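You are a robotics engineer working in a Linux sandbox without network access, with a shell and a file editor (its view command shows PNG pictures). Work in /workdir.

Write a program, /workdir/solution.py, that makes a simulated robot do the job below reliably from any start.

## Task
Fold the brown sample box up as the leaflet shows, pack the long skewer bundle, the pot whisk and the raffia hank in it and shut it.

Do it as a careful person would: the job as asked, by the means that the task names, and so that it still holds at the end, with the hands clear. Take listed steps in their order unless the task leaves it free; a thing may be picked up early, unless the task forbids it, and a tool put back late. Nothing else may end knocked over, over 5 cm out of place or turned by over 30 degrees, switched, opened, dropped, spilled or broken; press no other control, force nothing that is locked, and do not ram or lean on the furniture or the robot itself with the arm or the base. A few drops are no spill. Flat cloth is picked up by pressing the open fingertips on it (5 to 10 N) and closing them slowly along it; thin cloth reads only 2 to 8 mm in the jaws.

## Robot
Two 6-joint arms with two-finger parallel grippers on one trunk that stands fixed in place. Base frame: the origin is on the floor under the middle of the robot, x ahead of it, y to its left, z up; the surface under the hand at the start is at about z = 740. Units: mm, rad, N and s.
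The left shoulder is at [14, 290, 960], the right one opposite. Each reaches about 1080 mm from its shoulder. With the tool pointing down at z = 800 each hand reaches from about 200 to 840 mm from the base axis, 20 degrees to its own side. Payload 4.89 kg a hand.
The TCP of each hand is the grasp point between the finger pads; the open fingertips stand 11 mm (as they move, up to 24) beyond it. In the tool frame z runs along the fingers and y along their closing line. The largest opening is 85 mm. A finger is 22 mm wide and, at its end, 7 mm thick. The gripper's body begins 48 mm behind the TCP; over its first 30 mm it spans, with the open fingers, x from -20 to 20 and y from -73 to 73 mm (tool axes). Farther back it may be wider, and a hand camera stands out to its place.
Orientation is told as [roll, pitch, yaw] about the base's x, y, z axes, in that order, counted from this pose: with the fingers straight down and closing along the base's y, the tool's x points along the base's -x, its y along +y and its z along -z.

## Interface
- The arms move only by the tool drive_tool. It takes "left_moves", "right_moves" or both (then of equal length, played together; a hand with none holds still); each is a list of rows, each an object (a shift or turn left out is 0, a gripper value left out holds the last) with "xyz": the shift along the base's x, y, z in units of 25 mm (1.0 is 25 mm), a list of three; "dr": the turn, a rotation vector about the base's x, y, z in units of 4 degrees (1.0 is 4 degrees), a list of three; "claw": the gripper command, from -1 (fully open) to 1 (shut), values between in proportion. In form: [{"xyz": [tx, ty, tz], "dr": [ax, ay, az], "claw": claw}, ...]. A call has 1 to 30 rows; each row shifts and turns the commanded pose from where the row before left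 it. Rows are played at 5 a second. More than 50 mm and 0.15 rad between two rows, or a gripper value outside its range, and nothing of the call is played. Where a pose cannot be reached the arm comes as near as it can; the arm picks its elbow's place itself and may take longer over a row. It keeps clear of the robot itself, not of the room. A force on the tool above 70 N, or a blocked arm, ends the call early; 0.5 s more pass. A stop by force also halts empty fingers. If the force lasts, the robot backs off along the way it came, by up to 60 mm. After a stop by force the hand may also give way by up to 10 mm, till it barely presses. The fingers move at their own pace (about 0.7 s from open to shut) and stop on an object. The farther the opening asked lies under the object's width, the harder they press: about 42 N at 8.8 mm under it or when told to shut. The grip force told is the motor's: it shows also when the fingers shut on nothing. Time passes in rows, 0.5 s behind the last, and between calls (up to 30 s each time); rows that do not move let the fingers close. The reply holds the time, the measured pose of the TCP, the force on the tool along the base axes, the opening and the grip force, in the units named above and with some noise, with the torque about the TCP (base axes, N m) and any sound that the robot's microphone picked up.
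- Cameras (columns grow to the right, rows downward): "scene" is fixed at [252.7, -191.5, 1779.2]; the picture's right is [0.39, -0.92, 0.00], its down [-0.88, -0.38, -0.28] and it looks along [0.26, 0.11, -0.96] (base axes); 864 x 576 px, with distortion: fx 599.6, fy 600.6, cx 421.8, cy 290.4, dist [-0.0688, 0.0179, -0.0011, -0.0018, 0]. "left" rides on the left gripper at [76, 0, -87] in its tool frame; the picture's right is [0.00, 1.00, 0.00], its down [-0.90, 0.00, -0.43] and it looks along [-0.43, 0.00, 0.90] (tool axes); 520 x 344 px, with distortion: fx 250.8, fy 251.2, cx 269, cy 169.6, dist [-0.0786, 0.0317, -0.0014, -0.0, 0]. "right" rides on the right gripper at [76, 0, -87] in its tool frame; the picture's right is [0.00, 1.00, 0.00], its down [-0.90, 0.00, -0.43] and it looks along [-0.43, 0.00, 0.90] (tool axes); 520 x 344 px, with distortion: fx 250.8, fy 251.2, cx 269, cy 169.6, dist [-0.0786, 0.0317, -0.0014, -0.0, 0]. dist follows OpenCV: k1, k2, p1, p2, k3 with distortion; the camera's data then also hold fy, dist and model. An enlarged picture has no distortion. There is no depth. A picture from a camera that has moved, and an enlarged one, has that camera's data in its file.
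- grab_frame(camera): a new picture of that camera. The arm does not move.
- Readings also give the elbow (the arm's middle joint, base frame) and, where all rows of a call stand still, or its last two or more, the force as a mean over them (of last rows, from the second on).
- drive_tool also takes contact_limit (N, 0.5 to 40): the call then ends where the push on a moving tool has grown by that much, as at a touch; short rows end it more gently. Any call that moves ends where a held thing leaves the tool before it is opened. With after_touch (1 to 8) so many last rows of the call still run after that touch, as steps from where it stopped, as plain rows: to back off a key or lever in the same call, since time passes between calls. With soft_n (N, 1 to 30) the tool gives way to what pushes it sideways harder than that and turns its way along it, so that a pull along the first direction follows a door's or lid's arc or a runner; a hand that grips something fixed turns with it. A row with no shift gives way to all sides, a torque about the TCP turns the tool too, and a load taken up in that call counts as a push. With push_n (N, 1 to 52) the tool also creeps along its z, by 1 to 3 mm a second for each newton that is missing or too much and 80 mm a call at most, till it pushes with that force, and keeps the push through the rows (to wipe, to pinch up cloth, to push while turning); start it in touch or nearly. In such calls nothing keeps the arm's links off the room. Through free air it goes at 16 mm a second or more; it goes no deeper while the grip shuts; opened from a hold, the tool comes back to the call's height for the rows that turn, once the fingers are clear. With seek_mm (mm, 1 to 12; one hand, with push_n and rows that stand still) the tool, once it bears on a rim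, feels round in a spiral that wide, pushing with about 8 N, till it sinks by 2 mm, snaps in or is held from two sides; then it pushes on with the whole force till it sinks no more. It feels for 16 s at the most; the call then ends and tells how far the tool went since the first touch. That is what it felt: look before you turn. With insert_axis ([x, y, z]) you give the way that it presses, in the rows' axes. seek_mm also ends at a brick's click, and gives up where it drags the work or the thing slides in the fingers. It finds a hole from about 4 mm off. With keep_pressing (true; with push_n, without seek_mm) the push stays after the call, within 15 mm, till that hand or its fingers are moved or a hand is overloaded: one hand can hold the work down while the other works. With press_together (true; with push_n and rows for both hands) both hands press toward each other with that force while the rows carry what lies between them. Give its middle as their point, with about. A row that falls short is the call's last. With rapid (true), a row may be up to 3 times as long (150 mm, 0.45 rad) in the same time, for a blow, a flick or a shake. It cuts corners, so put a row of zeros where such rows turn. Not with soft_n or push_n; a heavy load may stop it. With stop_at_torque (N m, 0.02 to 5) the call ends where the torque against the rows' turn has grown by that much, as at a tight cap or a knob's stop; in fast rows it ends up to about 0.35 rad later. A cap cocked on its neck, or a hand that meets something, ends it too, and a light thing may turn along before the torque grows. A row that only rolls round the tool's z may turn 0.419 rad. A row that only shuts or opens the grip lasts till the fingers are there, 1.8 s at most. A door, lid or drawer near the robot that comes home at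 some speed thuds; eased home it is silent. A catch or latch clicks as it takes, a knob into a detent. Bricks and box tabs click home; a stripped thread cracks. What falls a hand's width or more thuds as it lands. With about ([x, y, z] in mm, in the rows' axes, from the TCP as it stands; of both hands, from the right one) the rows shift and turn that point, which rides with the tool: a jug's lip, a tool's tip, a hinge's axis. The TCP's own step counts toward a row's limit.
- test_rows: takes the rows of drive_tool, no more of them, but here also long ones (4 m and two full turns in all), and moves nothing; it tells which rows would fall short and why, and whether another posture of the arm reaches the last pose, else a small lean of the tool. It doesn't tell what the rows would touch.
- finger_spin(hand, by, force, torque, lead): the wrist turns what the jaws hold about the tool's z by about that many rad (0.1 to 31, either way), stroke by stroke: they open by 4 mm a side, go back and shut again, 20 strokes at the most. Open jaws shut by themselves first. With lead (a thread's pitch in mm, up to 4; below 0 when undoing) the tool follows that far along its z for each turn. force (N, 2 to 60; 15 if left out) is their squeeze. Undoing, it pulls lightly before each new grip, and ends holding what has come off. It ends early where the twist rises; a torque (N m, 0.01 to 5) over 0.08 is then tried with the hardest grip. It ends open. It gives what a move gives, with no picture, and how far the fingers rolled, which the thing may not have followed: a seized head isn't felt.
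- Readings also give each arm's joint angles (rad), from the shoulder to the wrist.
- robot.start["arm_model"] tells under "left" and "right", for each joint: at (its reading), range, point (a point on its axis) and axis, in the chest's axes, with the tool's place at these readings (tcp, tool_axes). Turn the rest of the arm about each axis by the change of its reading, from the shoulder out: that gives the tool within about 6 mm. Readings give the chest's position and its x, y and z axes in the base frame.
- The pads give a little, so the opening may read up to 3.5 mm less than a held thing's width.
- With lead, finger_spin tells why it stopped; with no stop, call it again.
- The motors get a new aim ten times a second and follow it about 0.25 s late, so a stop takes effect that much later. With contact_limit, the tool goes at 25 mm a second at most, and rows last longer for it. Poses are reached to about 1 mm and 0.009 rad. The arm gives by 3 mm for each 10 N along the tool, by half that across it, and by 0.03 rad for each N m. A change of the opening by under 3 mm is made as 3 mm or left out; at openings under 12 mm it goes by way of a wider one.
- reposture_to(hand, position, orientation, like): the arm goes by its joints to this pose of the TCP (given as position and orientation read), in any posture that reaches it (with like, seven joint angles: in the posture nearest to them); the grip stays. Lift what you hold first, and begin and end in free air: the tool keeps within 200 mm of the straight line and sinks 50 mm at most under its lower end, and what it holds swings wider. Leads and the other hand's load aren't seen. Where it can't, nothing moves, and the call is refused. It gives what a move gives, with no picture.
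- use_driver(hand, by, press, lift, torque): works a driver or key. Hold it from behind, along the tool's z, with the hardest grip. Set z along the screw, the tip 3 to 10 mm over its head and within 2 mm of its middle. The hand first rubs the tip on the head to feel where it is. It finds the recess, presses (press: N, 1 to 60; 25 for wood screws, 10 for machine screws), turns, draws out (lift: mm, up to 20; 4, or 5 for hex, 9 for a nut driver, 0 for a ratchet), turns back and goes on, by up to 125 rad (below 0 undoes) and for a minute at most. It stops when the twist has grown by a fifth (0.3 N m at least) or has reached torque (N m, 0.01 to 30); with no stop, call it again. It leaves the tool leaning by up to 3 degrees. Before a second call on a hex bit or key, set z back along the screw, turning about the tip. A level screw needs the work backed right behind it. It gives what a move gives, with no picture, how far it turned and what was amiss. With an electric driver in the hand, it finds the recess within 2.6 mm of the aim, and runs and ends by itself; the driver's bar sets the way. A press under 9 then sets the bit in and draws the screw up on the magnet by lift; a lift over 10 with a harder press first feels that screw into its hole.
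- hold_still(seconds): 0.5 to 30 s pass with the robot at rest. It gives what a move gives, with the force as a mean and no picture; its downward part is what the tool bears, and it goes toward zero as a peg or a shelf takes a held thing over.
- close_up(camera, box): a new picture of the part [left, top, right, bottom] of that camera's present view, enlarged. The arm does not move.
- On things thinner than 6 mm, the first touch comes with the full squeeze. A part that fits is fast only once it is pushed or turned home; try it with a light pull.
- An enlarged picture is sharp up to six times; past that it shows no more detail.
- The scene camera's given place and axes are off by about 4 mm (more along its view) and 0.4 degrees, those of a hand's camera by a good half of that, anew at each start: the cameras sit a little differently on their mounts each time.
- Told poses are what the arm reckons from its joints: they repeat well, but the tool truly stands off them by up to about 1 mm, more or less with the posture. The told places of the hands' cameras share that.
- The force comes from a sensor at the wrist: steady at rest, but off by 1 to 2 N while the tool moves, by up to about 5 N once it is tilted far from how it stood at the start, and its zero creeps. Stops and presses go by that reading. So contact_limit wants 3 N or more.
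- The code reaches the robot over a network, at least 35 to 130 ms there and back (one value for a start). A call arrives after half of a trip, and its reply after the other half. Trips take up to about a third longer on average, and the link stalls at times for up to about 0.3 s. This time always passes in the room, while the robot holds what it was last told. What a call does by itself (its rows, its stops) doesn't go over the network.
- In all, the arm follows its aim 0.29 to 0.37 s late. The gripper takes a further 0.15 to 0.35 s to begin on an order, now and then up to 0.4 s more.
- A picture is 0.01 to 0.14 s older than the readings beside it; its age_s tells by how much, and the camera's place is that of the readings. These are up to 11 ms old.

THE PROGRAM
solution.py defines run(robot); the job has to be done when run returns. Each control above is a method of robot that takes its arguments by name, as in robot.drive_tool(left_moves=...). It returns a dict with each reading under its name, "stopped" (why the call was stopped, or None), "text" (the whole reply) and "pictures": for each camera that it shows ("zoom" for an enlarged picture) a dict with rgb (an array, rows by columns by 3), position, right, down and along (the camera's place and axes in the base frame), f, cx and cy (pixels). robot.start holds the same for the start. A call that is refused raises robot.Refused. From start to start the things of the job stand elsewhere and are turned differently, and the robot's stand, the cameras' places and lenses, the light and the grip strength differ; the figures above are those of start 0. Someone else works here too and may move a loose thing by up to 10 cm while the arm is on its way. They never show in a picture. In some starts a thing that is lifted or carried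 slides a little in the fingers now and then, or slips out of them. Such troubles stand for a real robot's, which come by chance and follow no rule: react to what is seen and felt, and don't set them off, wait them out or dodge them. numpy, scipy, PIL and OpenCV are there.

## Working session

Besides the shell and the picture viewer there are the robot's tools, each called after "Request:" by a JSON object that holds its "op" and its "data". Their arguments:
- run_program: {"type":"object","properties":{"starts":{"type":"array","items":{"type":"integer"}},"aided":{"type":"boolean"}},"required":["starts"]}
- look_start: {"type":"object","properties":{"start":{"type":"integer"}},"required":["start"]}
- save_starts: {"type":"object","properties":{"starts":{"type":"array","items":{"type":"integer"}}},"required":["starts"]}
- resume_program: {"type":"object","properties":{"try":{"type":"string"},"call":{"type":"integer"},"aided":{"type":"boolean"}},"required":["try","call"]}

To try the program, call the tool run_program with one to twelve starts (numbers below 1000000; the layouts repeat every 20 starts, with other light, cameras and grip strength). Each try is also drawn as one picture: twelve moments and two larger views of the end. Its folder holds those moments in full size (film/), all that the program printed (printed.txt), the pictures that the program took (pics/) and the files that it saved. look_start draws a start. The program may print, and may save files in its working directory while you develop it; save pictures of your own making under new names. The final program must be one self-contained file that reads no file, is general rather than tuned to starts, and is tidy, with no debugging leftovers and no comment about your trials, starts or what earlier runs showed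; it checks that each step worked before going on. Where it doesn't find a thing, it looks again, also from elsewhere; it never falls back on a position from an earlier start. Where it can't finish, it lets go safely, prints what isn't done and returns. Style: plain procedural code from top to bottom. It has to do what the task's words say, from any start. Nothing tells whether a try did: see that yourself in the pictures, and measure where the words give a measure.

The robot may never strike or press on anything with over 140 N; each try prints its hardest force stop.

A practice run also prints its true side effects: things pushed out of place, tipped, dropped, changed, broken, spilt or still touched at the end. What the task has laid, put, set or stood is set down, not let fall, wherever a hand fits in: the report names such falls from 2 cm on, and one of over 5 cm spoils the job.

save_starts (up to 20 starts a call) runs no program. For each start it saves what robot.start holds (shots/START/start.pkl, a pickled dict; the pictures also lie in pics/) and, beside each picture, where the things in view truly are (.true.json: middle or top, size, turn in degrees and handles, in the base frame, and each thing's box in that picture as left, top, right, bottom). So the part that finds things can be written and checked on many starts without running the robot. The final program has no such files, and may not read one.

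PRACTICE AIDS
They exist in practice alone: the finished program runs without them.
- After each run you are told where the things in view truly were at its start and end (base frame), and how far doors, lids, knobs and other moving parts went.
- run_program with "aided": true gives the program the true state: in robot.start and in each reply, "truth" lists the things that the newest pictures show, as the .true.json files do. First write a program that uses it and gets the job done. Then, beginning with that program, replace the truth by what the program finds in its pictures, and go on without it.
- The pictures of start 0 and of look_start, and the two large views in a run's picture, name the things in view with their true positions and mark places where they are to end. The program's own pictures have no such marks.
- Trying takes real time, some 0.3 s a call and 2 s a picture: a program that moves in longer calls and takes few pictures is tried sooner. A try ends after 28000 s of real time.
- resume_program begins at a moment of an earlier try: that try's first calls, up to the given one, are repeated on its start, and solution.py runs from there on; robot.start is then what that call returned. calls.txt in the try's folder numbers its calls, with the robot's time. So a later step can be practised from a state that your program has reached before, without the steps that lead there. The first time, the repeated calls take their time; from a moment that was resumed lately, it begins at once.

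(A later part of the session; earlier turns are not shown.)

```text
truly, parts that move: brown sample box back wall turns from 90 (shut) to 0 (open) degrees: -0 at the start, -0.1 to 90.8 on the way, 86.7 at the end; brown sample box left back ear turns from 90 (shut) to 0 (open) degrees: 0 at the start, -78.9 to 172 on the way, 89.3 at the end; brown sample box left side turns from 90 (shut) to 0 (open) degrees: 0 at the start, 0 to 161.1 on the way, 90.8 at the end; brown sample box lid turns from 90 (shut) to 0 (open) degrees: 0 at the start, -0.2 to 93.5 on the way, 93.5 at the end; brown sample box left lid wing turns from 90 (shut) to 0 (open) degrees: 0 at the start, 0 to 164.9 on the way, 94.6 at the end; brown sample box front wall turns from 90 (shut) to 0 (open) degrees: -0 at the start, -0 to 91 on the way, 89.2 at the end; brown sample box left front ear turns from 90 (shut) to 0 (open) degrees: 0 at the start, -78.9 to 172 on the way, 89.5 at the end; brown sample box wall top turns from 90 (shut) to 0 (open) degrees: -0 at the start, -0 to 98.6 on the way, 91.2 at the end
The box is folded, packed and shut.

start 214: the program ran to its end; ended at 864 s after 349 calls; force stops 0; side effects: none; picture: runs/072_start214/film.png
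truly, at the start (base frame, mm): brown sample box middle [413.0, 80.0, 741.0], turned -51.0 degrees; long skewer bundle middle [491.0, -248.0, 755.0], turned 135.0 degrees; brown sample box inside top [415.0, 81.0, 743.0], turned -51.0 degrees; pot whisk middle [448.0, -289.0, 753.0], turned 135.0 degrees; raffia hank middle [406.0, -332.0, 753.0], turned 135.0 degrees; leaflet middle [822.0, 60.0, 873.0], turned -89.0 degrees; brown sample box right lid wing middle [625.0, 94.0, 741.0], turned to 0.0 degrees (shut 90.0, open 0.0); brown sample box lid flap middle [608.0, 236.0, 741.0], turned to 0.0 degrees (shut 90.0, open 0.0); brown sample box lid middle [547.0, 187.0, 741.0], turned to 0.0 degrees (shut 90.0, open 0.0); goods tray middle [449.0, -290.0, 746.0], turned 135.0 degrees; brown sample box right back ear middle [563.0, 33.0, 741.0], turned to 0.0 degrees (shut 90.0, open 0.0); brown sample box back wall middle [482.0, 135.0, 741.0], turned to -0.0 degrees (shut 90.0, open 0.0); brown sample box left lid wing middle [473.0, 283.0, 741.0], turned to 0.0 degrees (shut 90.0, open 0.0); napkin middle [745.0, -300.0, 767.0], its own corners [[744.0, -337.0, 740.0], [794.0, -298.0, 741.0], [712.0, -173.0, 749.0], [644.0, -282.0, 740.0]], 22% lying open; pink t-shirt middle [767.0, 401.0, 772.0], its own corners (two of the hem, then the upper outer ends) [[846.0, 406.0, 741.0], [774.0, 397.0, 741.0], [718.0, 499.0, 741.0], [822.0, 324.0, 741.0]], the middle of its top edge [683.0, 423.0, 745.0], 21% lying open; brown sample box right side middle [495.0, -22.0, 741.0], turned to 0.0 degrees (shut 90.0, open 0.0)
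truly, at the end (base frame, mm): brown sample box middle [472.0, 136.0, 741.0], turned -2.0 degrees; brown sample box inside top [472.0, 138.0, 743.0], turned -2.0 degrees; brown sample box wall top middle [470.0, 70.0, 779.0], turned to 93.4 degrees (shut 90.0, open 0.0); brown sample box front wall middle [470.0, 67.0, 761.0], turned to 89.2 degrees (shut 90.0, open 0.0); brown sample box lid flap middle [470.0, 78.0, 765.0], turned to 86.0 degrees (shut 90.0, open 0.0); brown sample box back wall middle [475.0, 206.0, 761.0], turned to 86.7 degrees (shut 90.0, open 0.0); brown sample box inner wall middle [470.0, 74.0, 761.0], turned to 85.5 degrees (shut 90.0, open 0.0); brown sample box lid middle [473.0, 143.0, 780.0], turned to 93.1 degrees (shut 90.0, open 0.0); goods tray middle [449.0, -290.0, 746.0], turned 135.0 degrees; brown sample box left lid wing middle [367.0, 145.0, 766.0], turned to 96.4 degrees (shut 90.0, open 0.0); brown sample box left side middle [361.0, 140.0, 761.0], turned to 89.5 degrees (shut 90.0, open 0.0); brown sample box right side middle [584.0, 132.0, 761.0], turned to 90.3 degrees (shut 90.0, open 0.0); pink t-shirt middle [767.0, 401.0, 772.0], its own corners (two of the hem, then the upper outer ends) [[846.0, 406.0, 741.0], [774.0, 397.0, 741.0], [718.0, 499.0, 741.0], [822.0, 324.0, 741.0]], the middle of its top edge [683.0, 423.0, 745.0], 21% lying open; leaflet middle [822.0, 60.0, 873.0], turned -89.0 degrees
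truly, parts that move: brown sample box right lid wing turns from 90 (shut) to 0 (open) degrees: 0 at the start, 0 to 165.2 on the way, 94.9 at the end; brown sample box lid flap turns from 90 (shut) to 0 (open) degrees: 0 at the start, 0 to 125.8 on the way, 86 at the end; brown sample box lid turns from 90 (shut) to 0 (open) degrees: 0 at the start, -0.1 to 93.1 on the way, 93.1 at the end; brown sample box right back ear turns from 90 (shut) to 0 (open) degrees: 0 at the start, -78.6 to 172 on the way, 89.3 at the end; brown sample box back wall turns from 90 (shut) to 0 (open) degrees: -0 at the start, -0.1 to 90.9 on the way, 86.7 at the end; brown sample box left lid wing turns from 90 (shut) to 0 (open) degrees: 0 at the start, 0 to 167.7 on the way, 96.4 at the end; brown sample box right side turns from 90 (shut) to 0 (open) degrees: 0 at the start, 0 to 160.6 on the way, 90.3 at the end; brown sample box left back ear turns from 90 (shut) to 0 (open) degrees: 0 at the start, -78.9 to 172 on the way, 89.2 at the end
The box is folded, packed and shut.

start 215: the program ran to its end; ended at 854 s after 348 calls; force stops 0; side effects: none; picture: runs/072_start215/film.png
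truly, at the start (base frame, mm): brown sample box middle [548.0, 204.0, 741.0], turned 63.0 degrees; long skewer bundle middle [583.0, -247.0, 755.0], turned 86.0 degrees; brown sample box inside top [546.0, 205.0, 743.0], turned 63.0 degrees; pot whisk middle [523.0, -241.0, 753.0], turned 86.0 degrees; raffia hank middle [463.0, -239.0, 753.0], turned 86.0 degrees; goods tray middle [523.0, -243.0, 746.0], turned 86.0 degrees; brown sample box right front ear middle [686.0, 281.0, 741.0], turned to 0.0 degrees (shut 90.0, open 0.0); brown sample box right side middle [606.0, 321.0, 741.0], turned to 0.0 degrees (shut 90.0, open 0.0); pink t-shirt middle [817.0, 401.0, 772.0], its own corners (two of the hem, then the upper outer ends) [[896.0, 405.0, 741.0], [824.0, 397.0, 741.0], [768.0, 499.0, 741.0], [872.0, 324.0, 741.0]], the middle of its top edge [733.0, 423.0, 745.0], 21% lying open; brown sample box right back ear middle [528.0, 360.0, 741.0], turned to 0.0 degrees (shut 90.0, open 0.0); brown sample box front wall middle [626.0, 165.0, 741.0], turned to -0.0 degrees (shut 90.0, open 0.0); brown sample box wall top middle [646.0, 155.0, 741.0], turned to -0.0 degrees (shut 90.0, open 0.0); brown sample box inner wall middle [666.0, 145.0, 741.0], turned to 0.0 degrees (shut 90.0, open 0.0); brown sample box left front ear middle [569.0, 48.0, 741.0], turned to 0.0 degrees (shut 90.0, open 0.0); brown sample box back wall middle [469.0, 244.0, 741.0], turned to -0.0 degrees (shut 90.0, open 0.0); napkin middle [795.0, -300.0, 767.0], its own corners [[794.0, -337.0, 740.0], [844.0, -298.0, 741.0], [762.0, -174.0, 749.0], [694.0, -282.0, 740.0]], 22% lying open
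truly, at the end (base frame, mm): brown sample box inside top [492.0, 150.0, 743.0], turned -1.0 degrees; brown sample box wall top middle [491.0, 82.0, 779.0], turned to 92.0 degrees (shut 90.0, open 0.0); brown sample box front wall middle [491.0, 79.0, 761.0], turned to 89.2 degrees (shut 90.0, open 0.0); brown sample box lid flap middle [491.0, 90.0, 767.0], turned to 86.7 degrees (shut 90.0, open 0.0); brown sample box inner wall middle [491.0, 86.0, 761.0], turned to 86.9 degrees (shut 90.0, open 0.0); brown sample box back wall middle [493.0, 218.0, 761.0], turned to 86.6 degrees (shut 90.0, open 0.0); brown sample box lid middle [492.0, 155.0, 781.0], turned to 92.2 degrees (shut 90.0, open 0.0); goods tray middle [523.0, -243.0, 746.0], turned 86.0 degrees; brown sample box left lid wing middle [386.0, 154.0, 767.0], turned to 96.3 degrees (shut 90.0, open 0.0); brown sample box left side middle [381.0, 149.0, 761.0], turned to 91.4 degrees (shut 90.0, open 0.0); brown sample box right side middle [604.0, 147.0, 761.0], turned to 89.4 degrees (shut 90.0, open 0.0); pink t-shirt middle [817.0, 401.0, 772.0], its own corners (two of the hem, then the upper outer ends) [[896.0, 405.0, 741.0], [824.0, 397.0, 741.0], [768.0, 499.0, 741.0], [872.0, 324.0, 741.0]], the middle of its top edge [733.0, 423.0, 745.0], 21% lying open; leaflet middle [846.0, 54.0, 873.0], turned -85.0 degrees
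truly, parts that move: brown sample box right front ear turns from 90 (shut) to 0 (open) degrees: 0 at the start, -78.1 to 172 on the way, 89.5 at the end; brown sample box right side turns from 90 (shut) to 0 (open) degrees: 0 at the start, 0 to 160.4 on the way, 89.4 at the end; brown sample box right back ear turns from 90 (shut) to 0 (open) degrees: 0 at the start, -78 to 172 on the way, 89.2 at the end; brown sample box front wall turns from 90 (shut) to 0 (open) degrees: -0 at the start, -0 to 90.7 on the way, 89.2 at the end; brown sample box wall top turns from 90 (shut) to 0 (open) degrees: -0 at the start, -0 to 98.6 on the way, 92 at the end; brown sample box inner wall turns from 90 (shut) to 0 (open) degrees: 0 at the start, 0 to 111.9 on the way, 86.9 at the end; brown sample box left front ear turns from 90 (shut) to 0 (open) degrees: 0 at the start, -78.9 to 172 on the way, 89.5 at the end; brown sample box back wall turns from 90 (shut) to 0 (open) degrees: -0 at the start, -0.1 to 90.9 on the way, 86.6 at the end
The box is folded, packed and shut.

start 216: the program ran to its end; ended at 797 s after 327 calls; force stops 0; side effects: none; picture: runs/072_start216/film.png
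truly, at the start (base frame, mm): brown sample box middle [438.0, 25.0, 741.0], turned -3.0 degrees; long skewer bundle middle [415.0, -248.0, 755.0], turned -106.0 degrees; brown sample box inside top [438.0, 27.0, 743.0], turned -3.0 degrees; pot whisk middle [473.0, -265.0, 753.0], turned -106.0 degrees; raffia hank middle [531.0, -280.0, 753.0], turned -106.0 degrees; brown sample box right back ear middle [572.0, 106.0, 741.0], turned to 0.0 degrees (shut 90.0, open 0.0); brown sample box right lid wing middle [567.0, 193.0, 741.0], turned to 0.0 degrees (shut 90.0, open 0.0); brown sample box right side middle [569.0, 19.0, 741.0], turned to 0.0 degrees (shut 90.0, open 0.0); brown sample box back wall middle [442.0, 113.0, 741.0], turned to -0.0 degrees (shut 90.0, open 0.0); brown sample box lid middle [446.0, 196.0, 741.0], turned to 0.0 degrees (shut 90.0, open 0.0); leaflet middle [790.0, 65.0, 873.0], turned -84.0 degrees; goods tray middle [473.0, -264.0, 746.0], turned -106.0 degrees; brown sample box lid flap middle [450.0, 275.0, 741.0], turned to 0.0 degrees (shut 90.0, open 0.0); brown sample box right front ear middle [564.0, -70.0, 741.0], turned to 0.0 degrees (shut 90.0, open 0.0); napkin middle [745.0, -300.0, 767.0], its own corners [[744.0, -337.0, 740.0], [794.0, -298.0, 741.0], [712.0, -174.0, 749.0], [644.0, -282.0, 740.0]], 22% lying open; brown sample box front wall middle [434.0, -63.0, 741.0], turned to -0.0 degrees (shut 90.0, open 0.0)
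truly, at the end (base frame, mm): brown sample box middle [472.0, 147.0, 741.0], turned -4.0 degrees; brown sample box inside top [472.0, 149.0, 743.0], turned -4.0 degrees; brown sample box wall top middle [467.0, 82.0, 779.0], turned to 92.1 degrees (shut 90.0, open 0.0); brown sample box front wall middle [467.0, 78.0, 761.0], turned to 89.2 degrees (shut 90.0, open 0.0); brown sample box lid flap middle [468.0, 90.0, 765.0], turned to 85.8 degrees (shut 90.0, open 0.0); brown sample box back wall middle [477.0, 217.0, 761.0], turned to 86.7 degrees (shut 90.0, open 0.0); brown sample box inner wall middle [467.0, 85.0, 761.0], turned to 86.8 degrees (shut 90.0, open 0.0); brown sample box lid middle [472.0, 155.0, 779.0], turned to 93.3 degrees (shut 90.0, open 0.0); goods tray middle [473.0, -264.0, 746.0], turned -106.0 degrees; brown sample box left lid wing middle [367.0, 160.0, 765.0], turned to 95.0 degrees (shut 90.0, open 0.0); brown sample box left side middle [361.0, 156.0, 761.0], turned to 90.6 degrees (shut 90.0, open 0.0); brown sample box right side middle [583.0, 139.0, 761.0], turned to 90.2 degrees (shut 90.0, open 0.0); pink t-shirt middle [767.0, 401.0, 772.0], its own corners (two of the hem, then the upper outer ends) [[846.0, 405.0, 741.0], [774.0, 397.0, 741.0], [718.0, 499.0, 741.0], [822.0, 324.0, 741.0]], the middle of its top edge [683.0, 423.0, 745.0], 21% lying open; leaflet middle [790.0, 65.0, 873.0], turned -84.0 degrees
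truly, parts that move: brown sample box right back ear turns from 90 (shut) to 0 (open) degrees: 0 at the start, -78.9 to 172 on the way, 89.3 at the end; brown sample box right lid wing turns from 90 (shut) to 0 (open) degrees: 0 at the start, 0 to 165.1 on the way, 94.8 at the end; brown sample box right side turns from 90 (shut) to 0 (open) degrees: 0 at the start, 0 to 160.8 on the way, 90.2 at the end; brown sample box back wall turns from 90 (shut) to 0 (open) degrees: -0 at the start, -0.1 to 90.8 on the way, 86.7 at the end; brown sample box lid turns from 90 (shut) to 0 (open) degrees: 0 at the start, -0.2 to 93.4 on the way, 93.3 at the end; brown sample box lid flap turns from 90 (shut) to 0 (open) degrees: 0 at the start, 0 to 125.7 on the way, 85.8 at the end; brown sample box right front ear turns from 90 (shut) to 0 (open) degrees: 0 at the start, -78.9 to 172 on the way, 89.5 at the end; brown sample box front wall turns from 90 (shut) to 0 (open) degrees: -0 at the start, -0 to 90.8 on the way, 89.2 at the end
The box is folded, packed and shut.

start 217: the program ran to its end; ended at 860 s after 353 calls; force stops 0; side effects: none; picture: runs/072_start217/film.png
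truly, at the start (base frame, mm): brown sample box middle [468.0, 42.0, 741.0], turned -95.0 degrees; long skewer bundle middle [510.0, -238.0, 755.0], turned -92.0 degrees; brown sample box inside top [470.0, 42.0, 743.0], turned -95.0 degrees; pot whisk middle [570.0, -242.0, 753.0], turned -92.0 degrees; raffia hank middle [630.0, -242.0, 753.0], turned -92.0 degrees; brown sample box left back ear middle [567.0, 163.0, 741.0], turned to 0.0 degrees (shut 90.0, open 0.0); brown sample box left lid wing middle [652.0, 146.0, 741.0], turned to 0.0 degrees (shut 90.0, open 0.0); goods tray middle [570.0, -240.0, 746.0], turned -92.0 degrees; brown sample box left side middle [480.0, 172.0, 741.0], turned to 0.0 degrees (shut 90.0, open 0.0); brown sample box lid middle [638.0, 26.0, 741.0], turned to -0.0 degrees (shut 90.0, open 0.0); brown sample box back wall middle [556.0, 34.0, 741.0], turned to -0.0 degrees (shut 90.0, open 0.0); brown sample box lid flap middle [717.0, 19.0, 741.0], turned to 0.0 degrees (shut 90.0, open 0.0); brown sample box left front ear middle [391.0, 180.0, 741.0], turned to 0.0 degrees (shut 90.0, open 0.0); leaflet middle [907.0, 47.0, 873.0], turned -88.0 degrees; brown sample box right side middle [456.0, -88.0, 741.0], turned to 0.0 degrees (shut 90.0, open 0.0); brown sample box right back ear middle [543.0, -96.0, 741.0], turned to 0.0 degrees (shut 90.0, open 0.0)
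truly, at the end (base frame, mm): brown sample box middle [519.0, 159.0, 741.0], turned -3.0 degrees; brown sample box inside top [519.0, 160.0, 743.0], turned -3.0 degrees; brown sample box wall top middle [515.0, 93.0, 779.0], turned to 93.6 degrees (shut 90.0, open 0.0); brown sample box front wall middle [515.0, 90.0, 761.0], turned to 89.2 degrees (shut 90.0, open 0.0); brown sample box lid flap middle [516.0, 101.0, 767.0], turned to 86.5 degrees (shut 90.0, open 0.0); brown sample box back wall middle [523.0, 229.0, 761.0], turned to 86.6 degrees (shut 90.0, open 0.0); brown sample box inner wall middle [516.0, 97.0, 761.0], turned to 85.3 degrees (shut 90.0, open 0.0); brown sample box lid middle [519.0, 166.0, 780.0], turned to 92.4 degrees (shut 90.0, open 0.0); goods tray middle [570.0, -240.0, 746.0], turned -92.0 degrees; brown sample box left lid wing middle [413.0, 169.0, 767.0], turned to 94.5 degrees (shut 90.0, open 0.0); brown sample box left side middle [408.0, 165.0, 761.0], turned to 91.1 degrees (shut 90.0, open 0.0); brown sample box right side middle [630.0, 153.0, 761.0], turned to 90.3 degrees (shut 90.0, open 0.0); pink t-shirt middle [867.0, 401.0, 772.0], its own corners (two of the hem, then the upper outer ends) [[946.0, 405.0, 741.0], [874.0, 397.0, 741.0], [818.0, 499.0, 741.0], [922.0, 324.0, 741.0]], the middle of its top edge [783.0, 423.0, 745.0], 21% lying open
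truly, parts that move: brown sample box left back ear turns from 90 (shut) to 0 (open) degrees: 0 at the start, -78.9 to 172 on the way, 89.9 at the end; brown sample box left lid wing turns from 90 (shut) to 0 (open) degrees: 0 at the start, 0 to 164.6 on the way, 94.5 at the end; brown sample box left side turns from 90 (shut) to 0 (open) degrees: 0 at the start, 0 to 161.2 on the way, 91.1 at the end; brown sample box lid turns from 90 (shut) to 0 (open) degrees: -0 at the start, -0.2 to 92.9 on the way, 92.4 at the end; brown sample box back wall turns from 90 (shut) to 0 (open) degrees: -0 at the start, -0.1 to 91 on the way, 86.6 at the end; brown sample box lid flap turns from 90 (shut) to 0 (open) degrees: 0 at the start, 0 to 131.6 on the way, 86.5 at the end; brown sample box left front ear turns from 90 (shut) to 0 (open) degrees: 0 at the start, -78.9 to 172 on the way, 89.5 at the end; brown sample box right side turns from 90 (shut) to 0 (open) degrees: 0 at the start, 0 to 160.5 on the way, 90.3 at the end
The box is folded, packed and shut.

start 218: the program ran to its end; ended at 815 s after 338 calls; force stops 0; side effects: none; picture: runs/072_start218/film.png
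truly, at the start (base frame, mm): brown sample box middle [403.0, 112.0, 741.0], turned -18.0 degrees; long skewer bundle middle [410.0, -217.0, 755.0], turned -126.0 degrees; brown sample box inside top [404.0, 113.0, 743.0], turned -18.0 degrees; pot whisk middle [458.0, -253.0, 753.0], turned -126.0 degrees; raffia hank middle [507.0, -287.0, 753.0], turned -126.0 degrees; brown sample box right back ear middle [554.0, 154.0, 741.0], turned to 0.0 degrees (shut 90.0, open 0.0); brown sample box right side middle [527.0, 71.0, 741.0], turned to 0.0 degrees (shut 90.0, open 0.0); brown sample box right lid wing middle [573.0, 239.0, 741.0], turned to 0.0 degrees (shut 90.0, open 0.0); brown sample box back wall middle [431.0, 196.0, 741.0], turned to -0.0 degrees (shut 90.0, open 0.0); brown sample box lid middle [457.0, 274.0, 741.0], turned to 0.0 degrees (shut 90.0, open 0.0); napkin middle [745.0, -350.0, 767.0], its own corners [[744.0, -387.0, 740.0], [794.0, -348.0, 741.0], [712.0, -224.0, 749.0], [644.0, -332.0, 740.0]], 22% lying open; brown sample box right front ear middle [499.0, -14.0, 741.0], turned to 0.0 degrees (shut 90.0, open 0.0); leaflet middle [771.0, 16.0, 873.0], turned -94.0 degrees; brown sample box lid flap middle [482.0, 349.0, 741.0], turned to 0.0 degrees (shut 90.0, open 0.0); brown sample box front wall middle [375.0, 28.0, 741.0], turned to -0.0 degrees (shut 90.0, open 0.0); brown sample box wall top middle [368.0, 7.0, 741.0], turned to -0.0 degrees (shut 90.0, open 0.0)
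truly, at the end (base frame, mm): brown sample box middle [468.0, 149.0, 741.0], turned -4.0 degrees; brown sample box inside top [468.0, 151.0, 743.0], turned -4.0 degrees; brown sample box wall top middle [463.0, 83.0, 779.0], turned to 91.6 degrees (shut 90.0, open 0.0); brown sample box lid flap middle [463.0, 91.0, 769.0], turned to 87.1 degrees (shut 90.0, open 0.0); brown sample box front wall middle [463.0, 80.0, 761.0], turned to 89.2 degrees (shut 90.0, open 0.0); brown sample box back wall middle [473.0, 219.0, 761.0], turned to 86.5 degrees (shut 90.0, open 0.0); brown sample box lid middle [468.0, 156.0, 782.0], turned to 91.5 degrees (shut 90.0, open 0.0); goods tray middle [458.0, -252.0, 746.0], turned -126.0 degrees; brown sample box left lid wing middle [363.0, 161.0, 768.0], turned to 95.9 degrees (shut 90.0, open 0.0); brown sample box left side middle [357.0, 157.0, 761.0], turned to 91.5 degrees (shut 90.0, open 0.0); brown sample box right side middle [579.0, 141.0, 761.0], turned to 89.5 degrees (shut 90.0, open 0.0); pink t-shirt middle [767.0, 351.0, 772.0], its own corners (two of the hem, then the upper outer ends) [[846.0, 355.0, 741.0], [774.0, 347.0, 741.0], [718.0, 449.0, 741.0], [822.0, 274.0, 741.0]], the middle of its top edge [683.0, 373.0, 745.0], 21% lying open; leaflet middle [771.0, 16.0, 873.0], turned -94.0 degrees
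truly, parts that move: brown sample box right back ear turns from 90 (shut) to 0 (open) degrees: 0 at the start, -78.4 to 172 on the way, 89.4 at the end; brown sample box right side turns from 90 (shut) to 0 (open) degrees: 0 at the start, 0 to 160.5 on the way, 89.5 at the end; brown sample box right lid wing turns from 90 (shut) to 0 (open) degrees: 0 at the start, 0 to 160.8 on the way, 91.9 at the end; brown sample box back wall turns from 90 (shut) to 0 (open) degrees: -0 at the start, -0.1 to 91.1 on the way, 86.5 at the end; brown sample box lid turns from 90 (shut) to 0 (open) degrees: 0 at the start, -0.2 to 92.6 on the way, 91.5 at the end; brown sample box right front ear turns from 90 (shut) to 0 (open) degrees: 0 at the start, -78.5 to 172 on the way, 89.5 at the end; brown sample box lid flap turns from 90 (shut) to 0 (open) degrees: 0 at the start, 0 to 133.6 on the way, 87.1 at the end; brown sample box front wall turns from 90 (shut) to 0 (open) degrees: -0 at the start, -0 to 90.8 on the way, 89.2 at the end
The box is folded, packed and shut.

start 219: the program ran to its end; ended at 896 s after 361 calls; force stops 0; side effects: none; picture: runs/072_start219/film.png
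truly, at the start (base frame, mm): brown sample box middle [543.0, 142.0, 741.0], turned -166.0 degrees; long skewer bundle middle [475.0, -301.0, 755.0], turned -102.0 degrees; brown sample box inside top [543.0, 140.0, 743.0], turned -166.0 degrees; pot whisk middle [534.0, -314.0, 753.0], turned -102.0 degrees; raffia hank middle [593.0, -325.0, 753.0], turned -102.0 degrees; brown sample box front wall middle [521.0, 227.0, 741.0], turned to -0.0 degrees (shut 90.0, open 0.0); brown sample box left side middle [669.0, 174.0, 741.0], turned to 0.0 degrees (shut 90.0, open 0.0); brown sample box back wall middle [565.0, 56.0, 741.0], turned to -0.0 degrees (shut 90.0, open 0.0); brown sample box wall top middle [516.0, 249.0, 741.0], turned to -0.0 degrees (shut 90.0, open 0.0); goods tray middle [534.0, -313.0, 746.0], turned -102.0 degrees; brown sample box left front ear middle [647.0, 260.0, 741.0], turned to 0.0 degrees (shut 90.0, open 0.0); brown sample box inner wall middle [510.0, 270.0, 741.0], turned to 0.0 degrees (shut 90.0, open 0.0); brown sample box left back ear middle [691.0, 89.0, 741.0], turned to 0.0 degrees (shut 90.0, open 0.0); brown sample box right side middle [416.0, 109.0, 741.0], turned to 0.0 degrees (shut 90.0, open 0.0); brown sample box lid middle [585.0, -24.0, 741.0], turned to 0.0 degrees (shut 90.0, open 0.0); brown sample box right front ear middle [394.0, 196.0, 741.0], turned to 0.0 degrees (shut 90.0, open 0.0)
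truly, at the end (base frame, mm): brown sample box middle [509.0, 159.0, 741.0], turned -2.0 degrees; brown sample box inside top [509.0, 161.0, 743.0], turned -2.0 degrees; brown sample box wall top middle [506.0, 93.0, 779.0], turned to 91.4 degrees (shut 90.0, open 0.0); brown sample box front wall middle [506.0, 90.0, 761.0], turned to 89.2 degrees (shut 90.0, open 0.0); brown sample box lid flap middle [506.0, 102.0, 765.0], turned to 86.1 degrees (shut 90.0, open 0.0); brown sample box inner wall middle [506.0, 97.0, 761.0], turned to 87.6 degrees (shut 90.0, open 0.0); brown sample box back wall middle [511.0, 229.0, 761.0], turned to 86.7 degrees (shut 90.0, open 0.0); brown sample box lid middle [509.0, 166.0, 780.0], turned to 93.0 degrees (shut 90.0, open 0.0); brown sample box left lid wing middle [404.0, 168.0, 766.0], turned to 96.5 degrees (shut 90.0, open 0.0); brown sample box left side middle [397.0, 164.0, 761.0], turned to 90.2 degrees (shut 90.0, open 0.0); brown sample box right side middle [620.0, 155.0, 761.0], turned to 90.1 degrees (shut 90.0, open 0.0); goods tray middle [534.0, -313.0, 746.0], turned -102.0 degrees; pink t-shirt middle [817.0, 351.0, 772.0], its own corners (two of the hem, then the upper outer ends) [[896.0, 355.0, 741.0], [824.0, 347.0, 741.0], [768.0, 449.0, 741.0], [872.0, 274.0, 741.0]], the middle of its top edge [733.0, 373.0, 745.0], 21% lying open; leaflet middle [869.0, 9.0, 873.0], turned -88.0 degrees
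truly, parts that move: brown sample box front wall turns from 90 (shut) to 0 (open) degrees: -0 at the start, -0 to 90.7 on the way, 89.2 at the end; brown sample box left side turns from 90 (shut) to 0 (open) degrees: 0 at the start, 0 to 161.1 on the way, 90.2 at the end; brown sample box back wall turns from 90 (shut) to 0 (open) degrees: -0 at the start, -0.1 to 90.8 on the way, 86.7 at the end; brown sample box wall top turns from 90 (shut) to 0 (open) degrees: -0 at the start, -0 to 98.6 on the way, 91.4 at the end; brown sample box left front ear turns from 90 (shut) to 0 (open) degrees: 0 at the start, -78.9 to 172 on the way, 89.5 at the end; brown sample box inner wall turns from 90 (shut) to 0 (open) degrees: 0 at the start, 0 to 109.7 on the way, 87.6 at the end; brown sample box left back ear turns from 90 (shut) to 0 (open) degrees: 0 at the start, -78.9 to 172 on the way, 89.2 at the end; brown sample box right side turns from 90 (shut) to 0 (open) degrees: 0 at the start, 0 to 160.7 on the way, 90.1 at the end
The box is folded, packed and shut.

start 220: the program ran to its end; ended at 798 s after 333 calls; force stops 0; side effects: none; picture: runs/072_start220/film.png
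truly, at the start (base frame, mm): brown sample box middle [534.0, 143.0, 741.0], turned 2.0 degrees; long skewer bundle middle [497.0, -311.0, 755.0], turned 41.0 degrees; brown sample box inside top [534.0, 145.0, 743.0], turned 2.0 degrees; pot whisk middle [459.0, -265.0, 753.0], turned 41.0 degrees; raffia hank middle [419.0, -220.0, 753.0], turned 41.0 degrees; brown sample box right side middle [664.0, 148.0, 741.0], turned to 0.0 degrees (shut 90.0, open 0.0); brown sample box right front ear middle [667.0, 59.0, 741.0], turned to 0.0 degrees (shut 90.0, open 0.0); brown sample box front wall middle [537.0, 55.0, 741.0], turned to -0.0 degrees (shut 90.0, open 0.0); leaflet middle [829.0, 49.0, 873.0], turned -92.0 degrees; brown sample box wall top middle [538.0, 33.0, 741.0], turned to -0.0 degrees (shut 90.0, open 0.0); brown sample box right back ear middle [661.0, 235.0, 741.0], turned to 0.0 degrees (shut 90.0, open 0.0); brown sample box inner wall middle [538.0, 11.0, 741.0], turned to 0.0 degrees (shut 90.0, open 0.0); brown sample box back wall middle [531.0, 232.0, 741.0], turned to -0.0 degrees (shut 90.0, open 0.0); goods tray middle [458.0, -266.0, 746.0], turned 41.0 degrees; brown sample box left side middle [403.0, 139.0, 741.0], turned to 0.0 degrees (shut 90.0, open 0.0); brown sample box right lid wing middle [649.0, 321.0, 741.0], turned to 0.0 degrees (shut 90.0, open 0.0)
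truly, at the end (base frame, mm): brown sample box middle [489.0, 147.0, 741.0], turned 1.0 degrees; brown sample box inside top [489.0, 149.0, 743.0], turned 1.0 degrees; brown sample box wall top middle [490.0, 81.0, 780.0], turned to 89.9 degrees (shut 90.0, open 0.0); brown sample box front wall middle [490.0, 78.0, 761.0], turned to 89.2 degrees (shut 90.0, open 0.0); brown sample box lid flap middle [489.0, 90.0, 767.0], turned to 86.6 degrees (shut 90.0, open 0.0); brown sample box inner wall middle [489.0, 85.0, 761.0], turned to 89.0 degrees (shut 90.0, open 0.0); brown sample box back wall middle [488.0, 218.0, 761.0], turned to 86.6 degrees (shut 90.0, open 0.0); brown sample box lid middle [489.0, 155.0, 781.0], turned to 92.4 degrees (shut 90.0, open 0.0); goods tray middle [458.0, -266.0, 746.0], turned 41.0 degrees; brown sample box left lid wing middle [383.0, 151.0, 767.0], turned to 94.1 degrees (shut 90.0, open 0.0); brown sample box left side middle [377.0, 146.0, 761.0], turned to 89.4 degrees (shut 90.0, open 0.0); brown sample box right side middle [600.0, 148.0, 761.0], turned to 91.4 degrees (shut 90.0, open 0.0); leaflet middle [829.0, 49.0, 873.0], turned -92.0 degrees; pink t-shirt middle [817.0, 401.0, 772.0], its own corners (two of the hem, then the upper outer ends) [[896.0, 405.0, 741.0], [824.0, 397.0, 741.0], [768.0, 499.0, 741.0], [872.0, 324.0, 741.0]], the middle of its top edge [733.0, 423.0, 745.0], 21% lying open
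truly, parts that move: brown sample box right side turns from 90 (shut) to 0 (open) degrees: 0 at the start, 0 to 160.8 on the way, 91.4 at the end; brown sample box right front ear turns from 90 (shut) to 0 (open) degrees: 0 at the start, -78.9 to 172 on the way, 89.5 at the end; brown sample box front wall turns from 90 (shut) to 0 (open) degrees: -0 at the start, -0 to 90.9 on the way, 89.2 at the end; brown sample box wall top turns from 90 (shut) to 0 (open) degrees: -0 at the start, -0 to 98.4 on the way, 89.9 at the end; brown sample box right back ear turns from 90 (shut) to 0 (open) degrees: 0 at the start, -78.9 to 172 on the way, 89.3 at the end; brown sample box inner wall turns from 90 (shut) to 0 (open) degrees: 0 at the start, 0 to 109.2 on the way, 89 at the end; brown sample box back wall turns from 90 (shut) to 0 (open) degrees: -0 at the start, -0.1 to 91 on the way, 86.6 at the end; brown sample box left side turns from 90 (shut) to 0 (open) degrees: 0 at the start, 0 to 161.1 on the way, 89.4 at the end
The box is folded, packed and shut.
```

View /workdir/runs/072_start218/film.png

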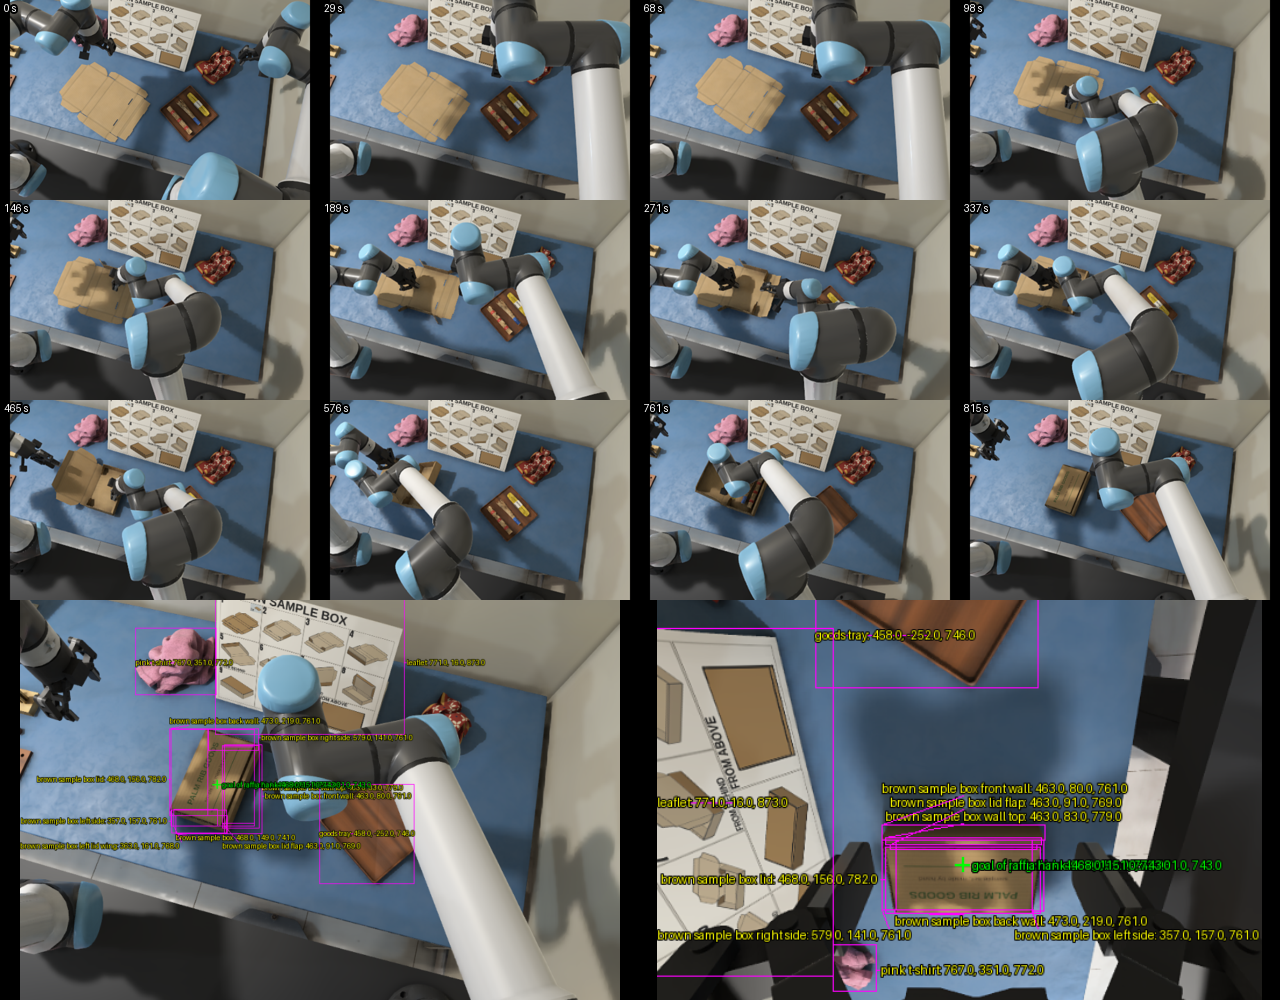

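```bash
cd /workdir && ls runs/072_start218 runs/072_start218/film; ls runs/072_start218/pics | tail -14; tail -25 runs/072_start218/calls.txt | cut -c1-150; cat runs/072_*/printed.txt
```

```text
runs/072_start218:
calls.txt
film
film.png
pics
printed.txt
solution.py

runs/072_start218/film:
00_0s.png
01_29s.png
02_68s.png
03_98s.png
04_146s.png
05_189s.png
06_271s.png
07_337s.png
08_465s.png
09_576s.png
10_761s.png
11_815s.png
360_left.json
360_left.png
363_left.json
363_left.png
365_right.json
365_right.png
371_left.json
371_left.png
372_right.json
372_right.png
374_left.json
374_left.png
388_left.json
388_left.png
314 760.8 s grab_frame
315 762.1 s drive_tool
316 762.1 s grab_frame
317 763.3 s drive_tool
318 767.0 s drive_tool
319 768.7 s drive_tool
320 770.5 s drive_tool
321 772.9 s drive_tool
322 772.9 s grab_frame
323 773.2 s grab_frame
324 778.5 s drive_tool
325 778.5 s grab_frame
326 780.6 s drive_tool
327 783.5 s drive_tool
328 786.2 s drive_tool
329 792.2 s drive_tool
330 796.1 s drive_tool
331 798.6 s drive_tool
332 801.1 s drive_tool
333 803.9 s drive_tool
334 806.2 s drive_tool
335 810.2 s drive_tool
336 812.1 s drive_tool
337 814.6 s drive_tool
338 814.7 s grab_frame
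The box is folded, packed and shut.
The box is folded, packed and shut.
The box is folded, packed and shut.
The box is folded, packed and shut.
The box is folded, packed and shut.
The box is folded, packed and shut.
The box is folded, packed and shut.
The box is folded, packed and shut.
The box is folded, packed and shut.
The box is folded, packed and shut.
```

```bash
cd /workdir && cat > dev/endsheet.py <<'E'
import sys, glob, cv2, numpy as np
run=sys.argv[1]
tiles=[]
for d in sorted(glob.glob(f'/workdir/runs/{run}_start*')):
    r=sorted(glob.glob(d+'/pics/*_right.png'),key=lambda p:int(p.split('/')[-1].split('_')[0]))[-1]
    l=sorted(glob.glob(d+'/pics/*_left.png'),key=lambda p:int(p.split('/')[-1].split('_')[0]))[-1]
    a=cv2.imread(r); b=cv2.imread(l)
    a=cv2.resize(a[20:290,90:450],(320,240)); b=cv2.resize(b[150:330,150:390],(320,240),interpolation=cv2.INTER_CUBIC)
    t=np.hstack([a,b]); cv2.putText(t,d.split('start')[-1],(4,18),0,0.6,(0,255,255),2)
    tiles.append(t)
while len(tiles)%2: tiles.append(tiles[0]*0)
cv2.imwrite('/workdir/v/end.png',np.vstack([np.hstack(tiles[i:i+2]) for i in range(0,len(tiles),2)]))
E
python3 dev/endsheet.py 072
```

```text
(no output)
```

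View /workdir/v/end.png

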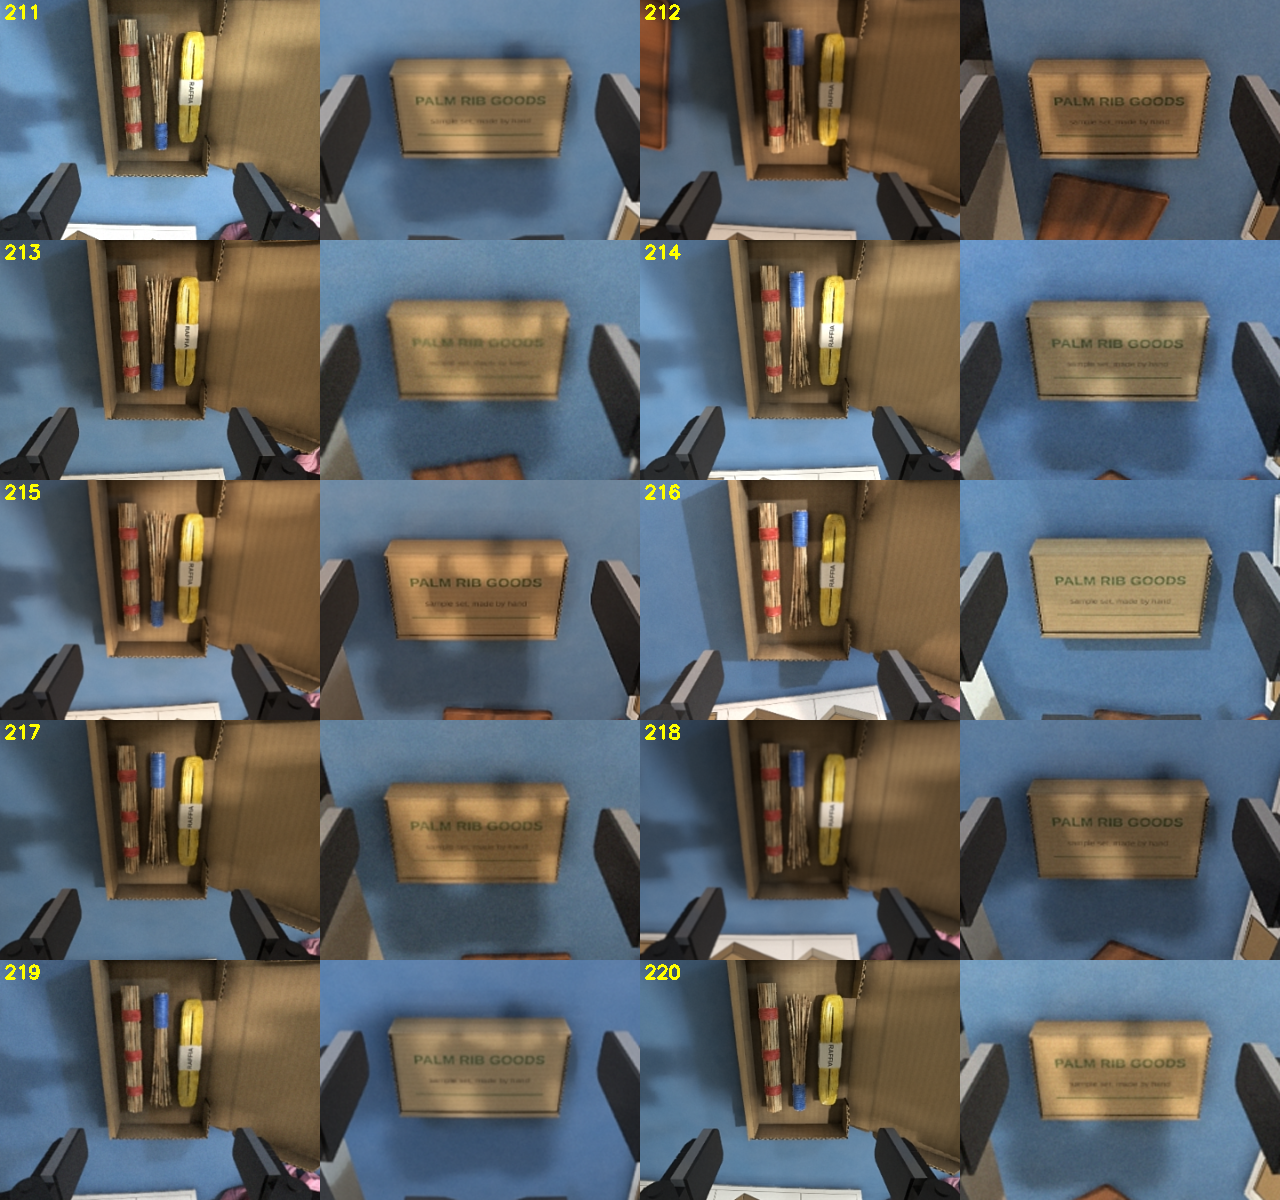

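```bash
cd /workdir; cmp solution.py runs/072_start211/solution.py && echo same
```

```text
same
```

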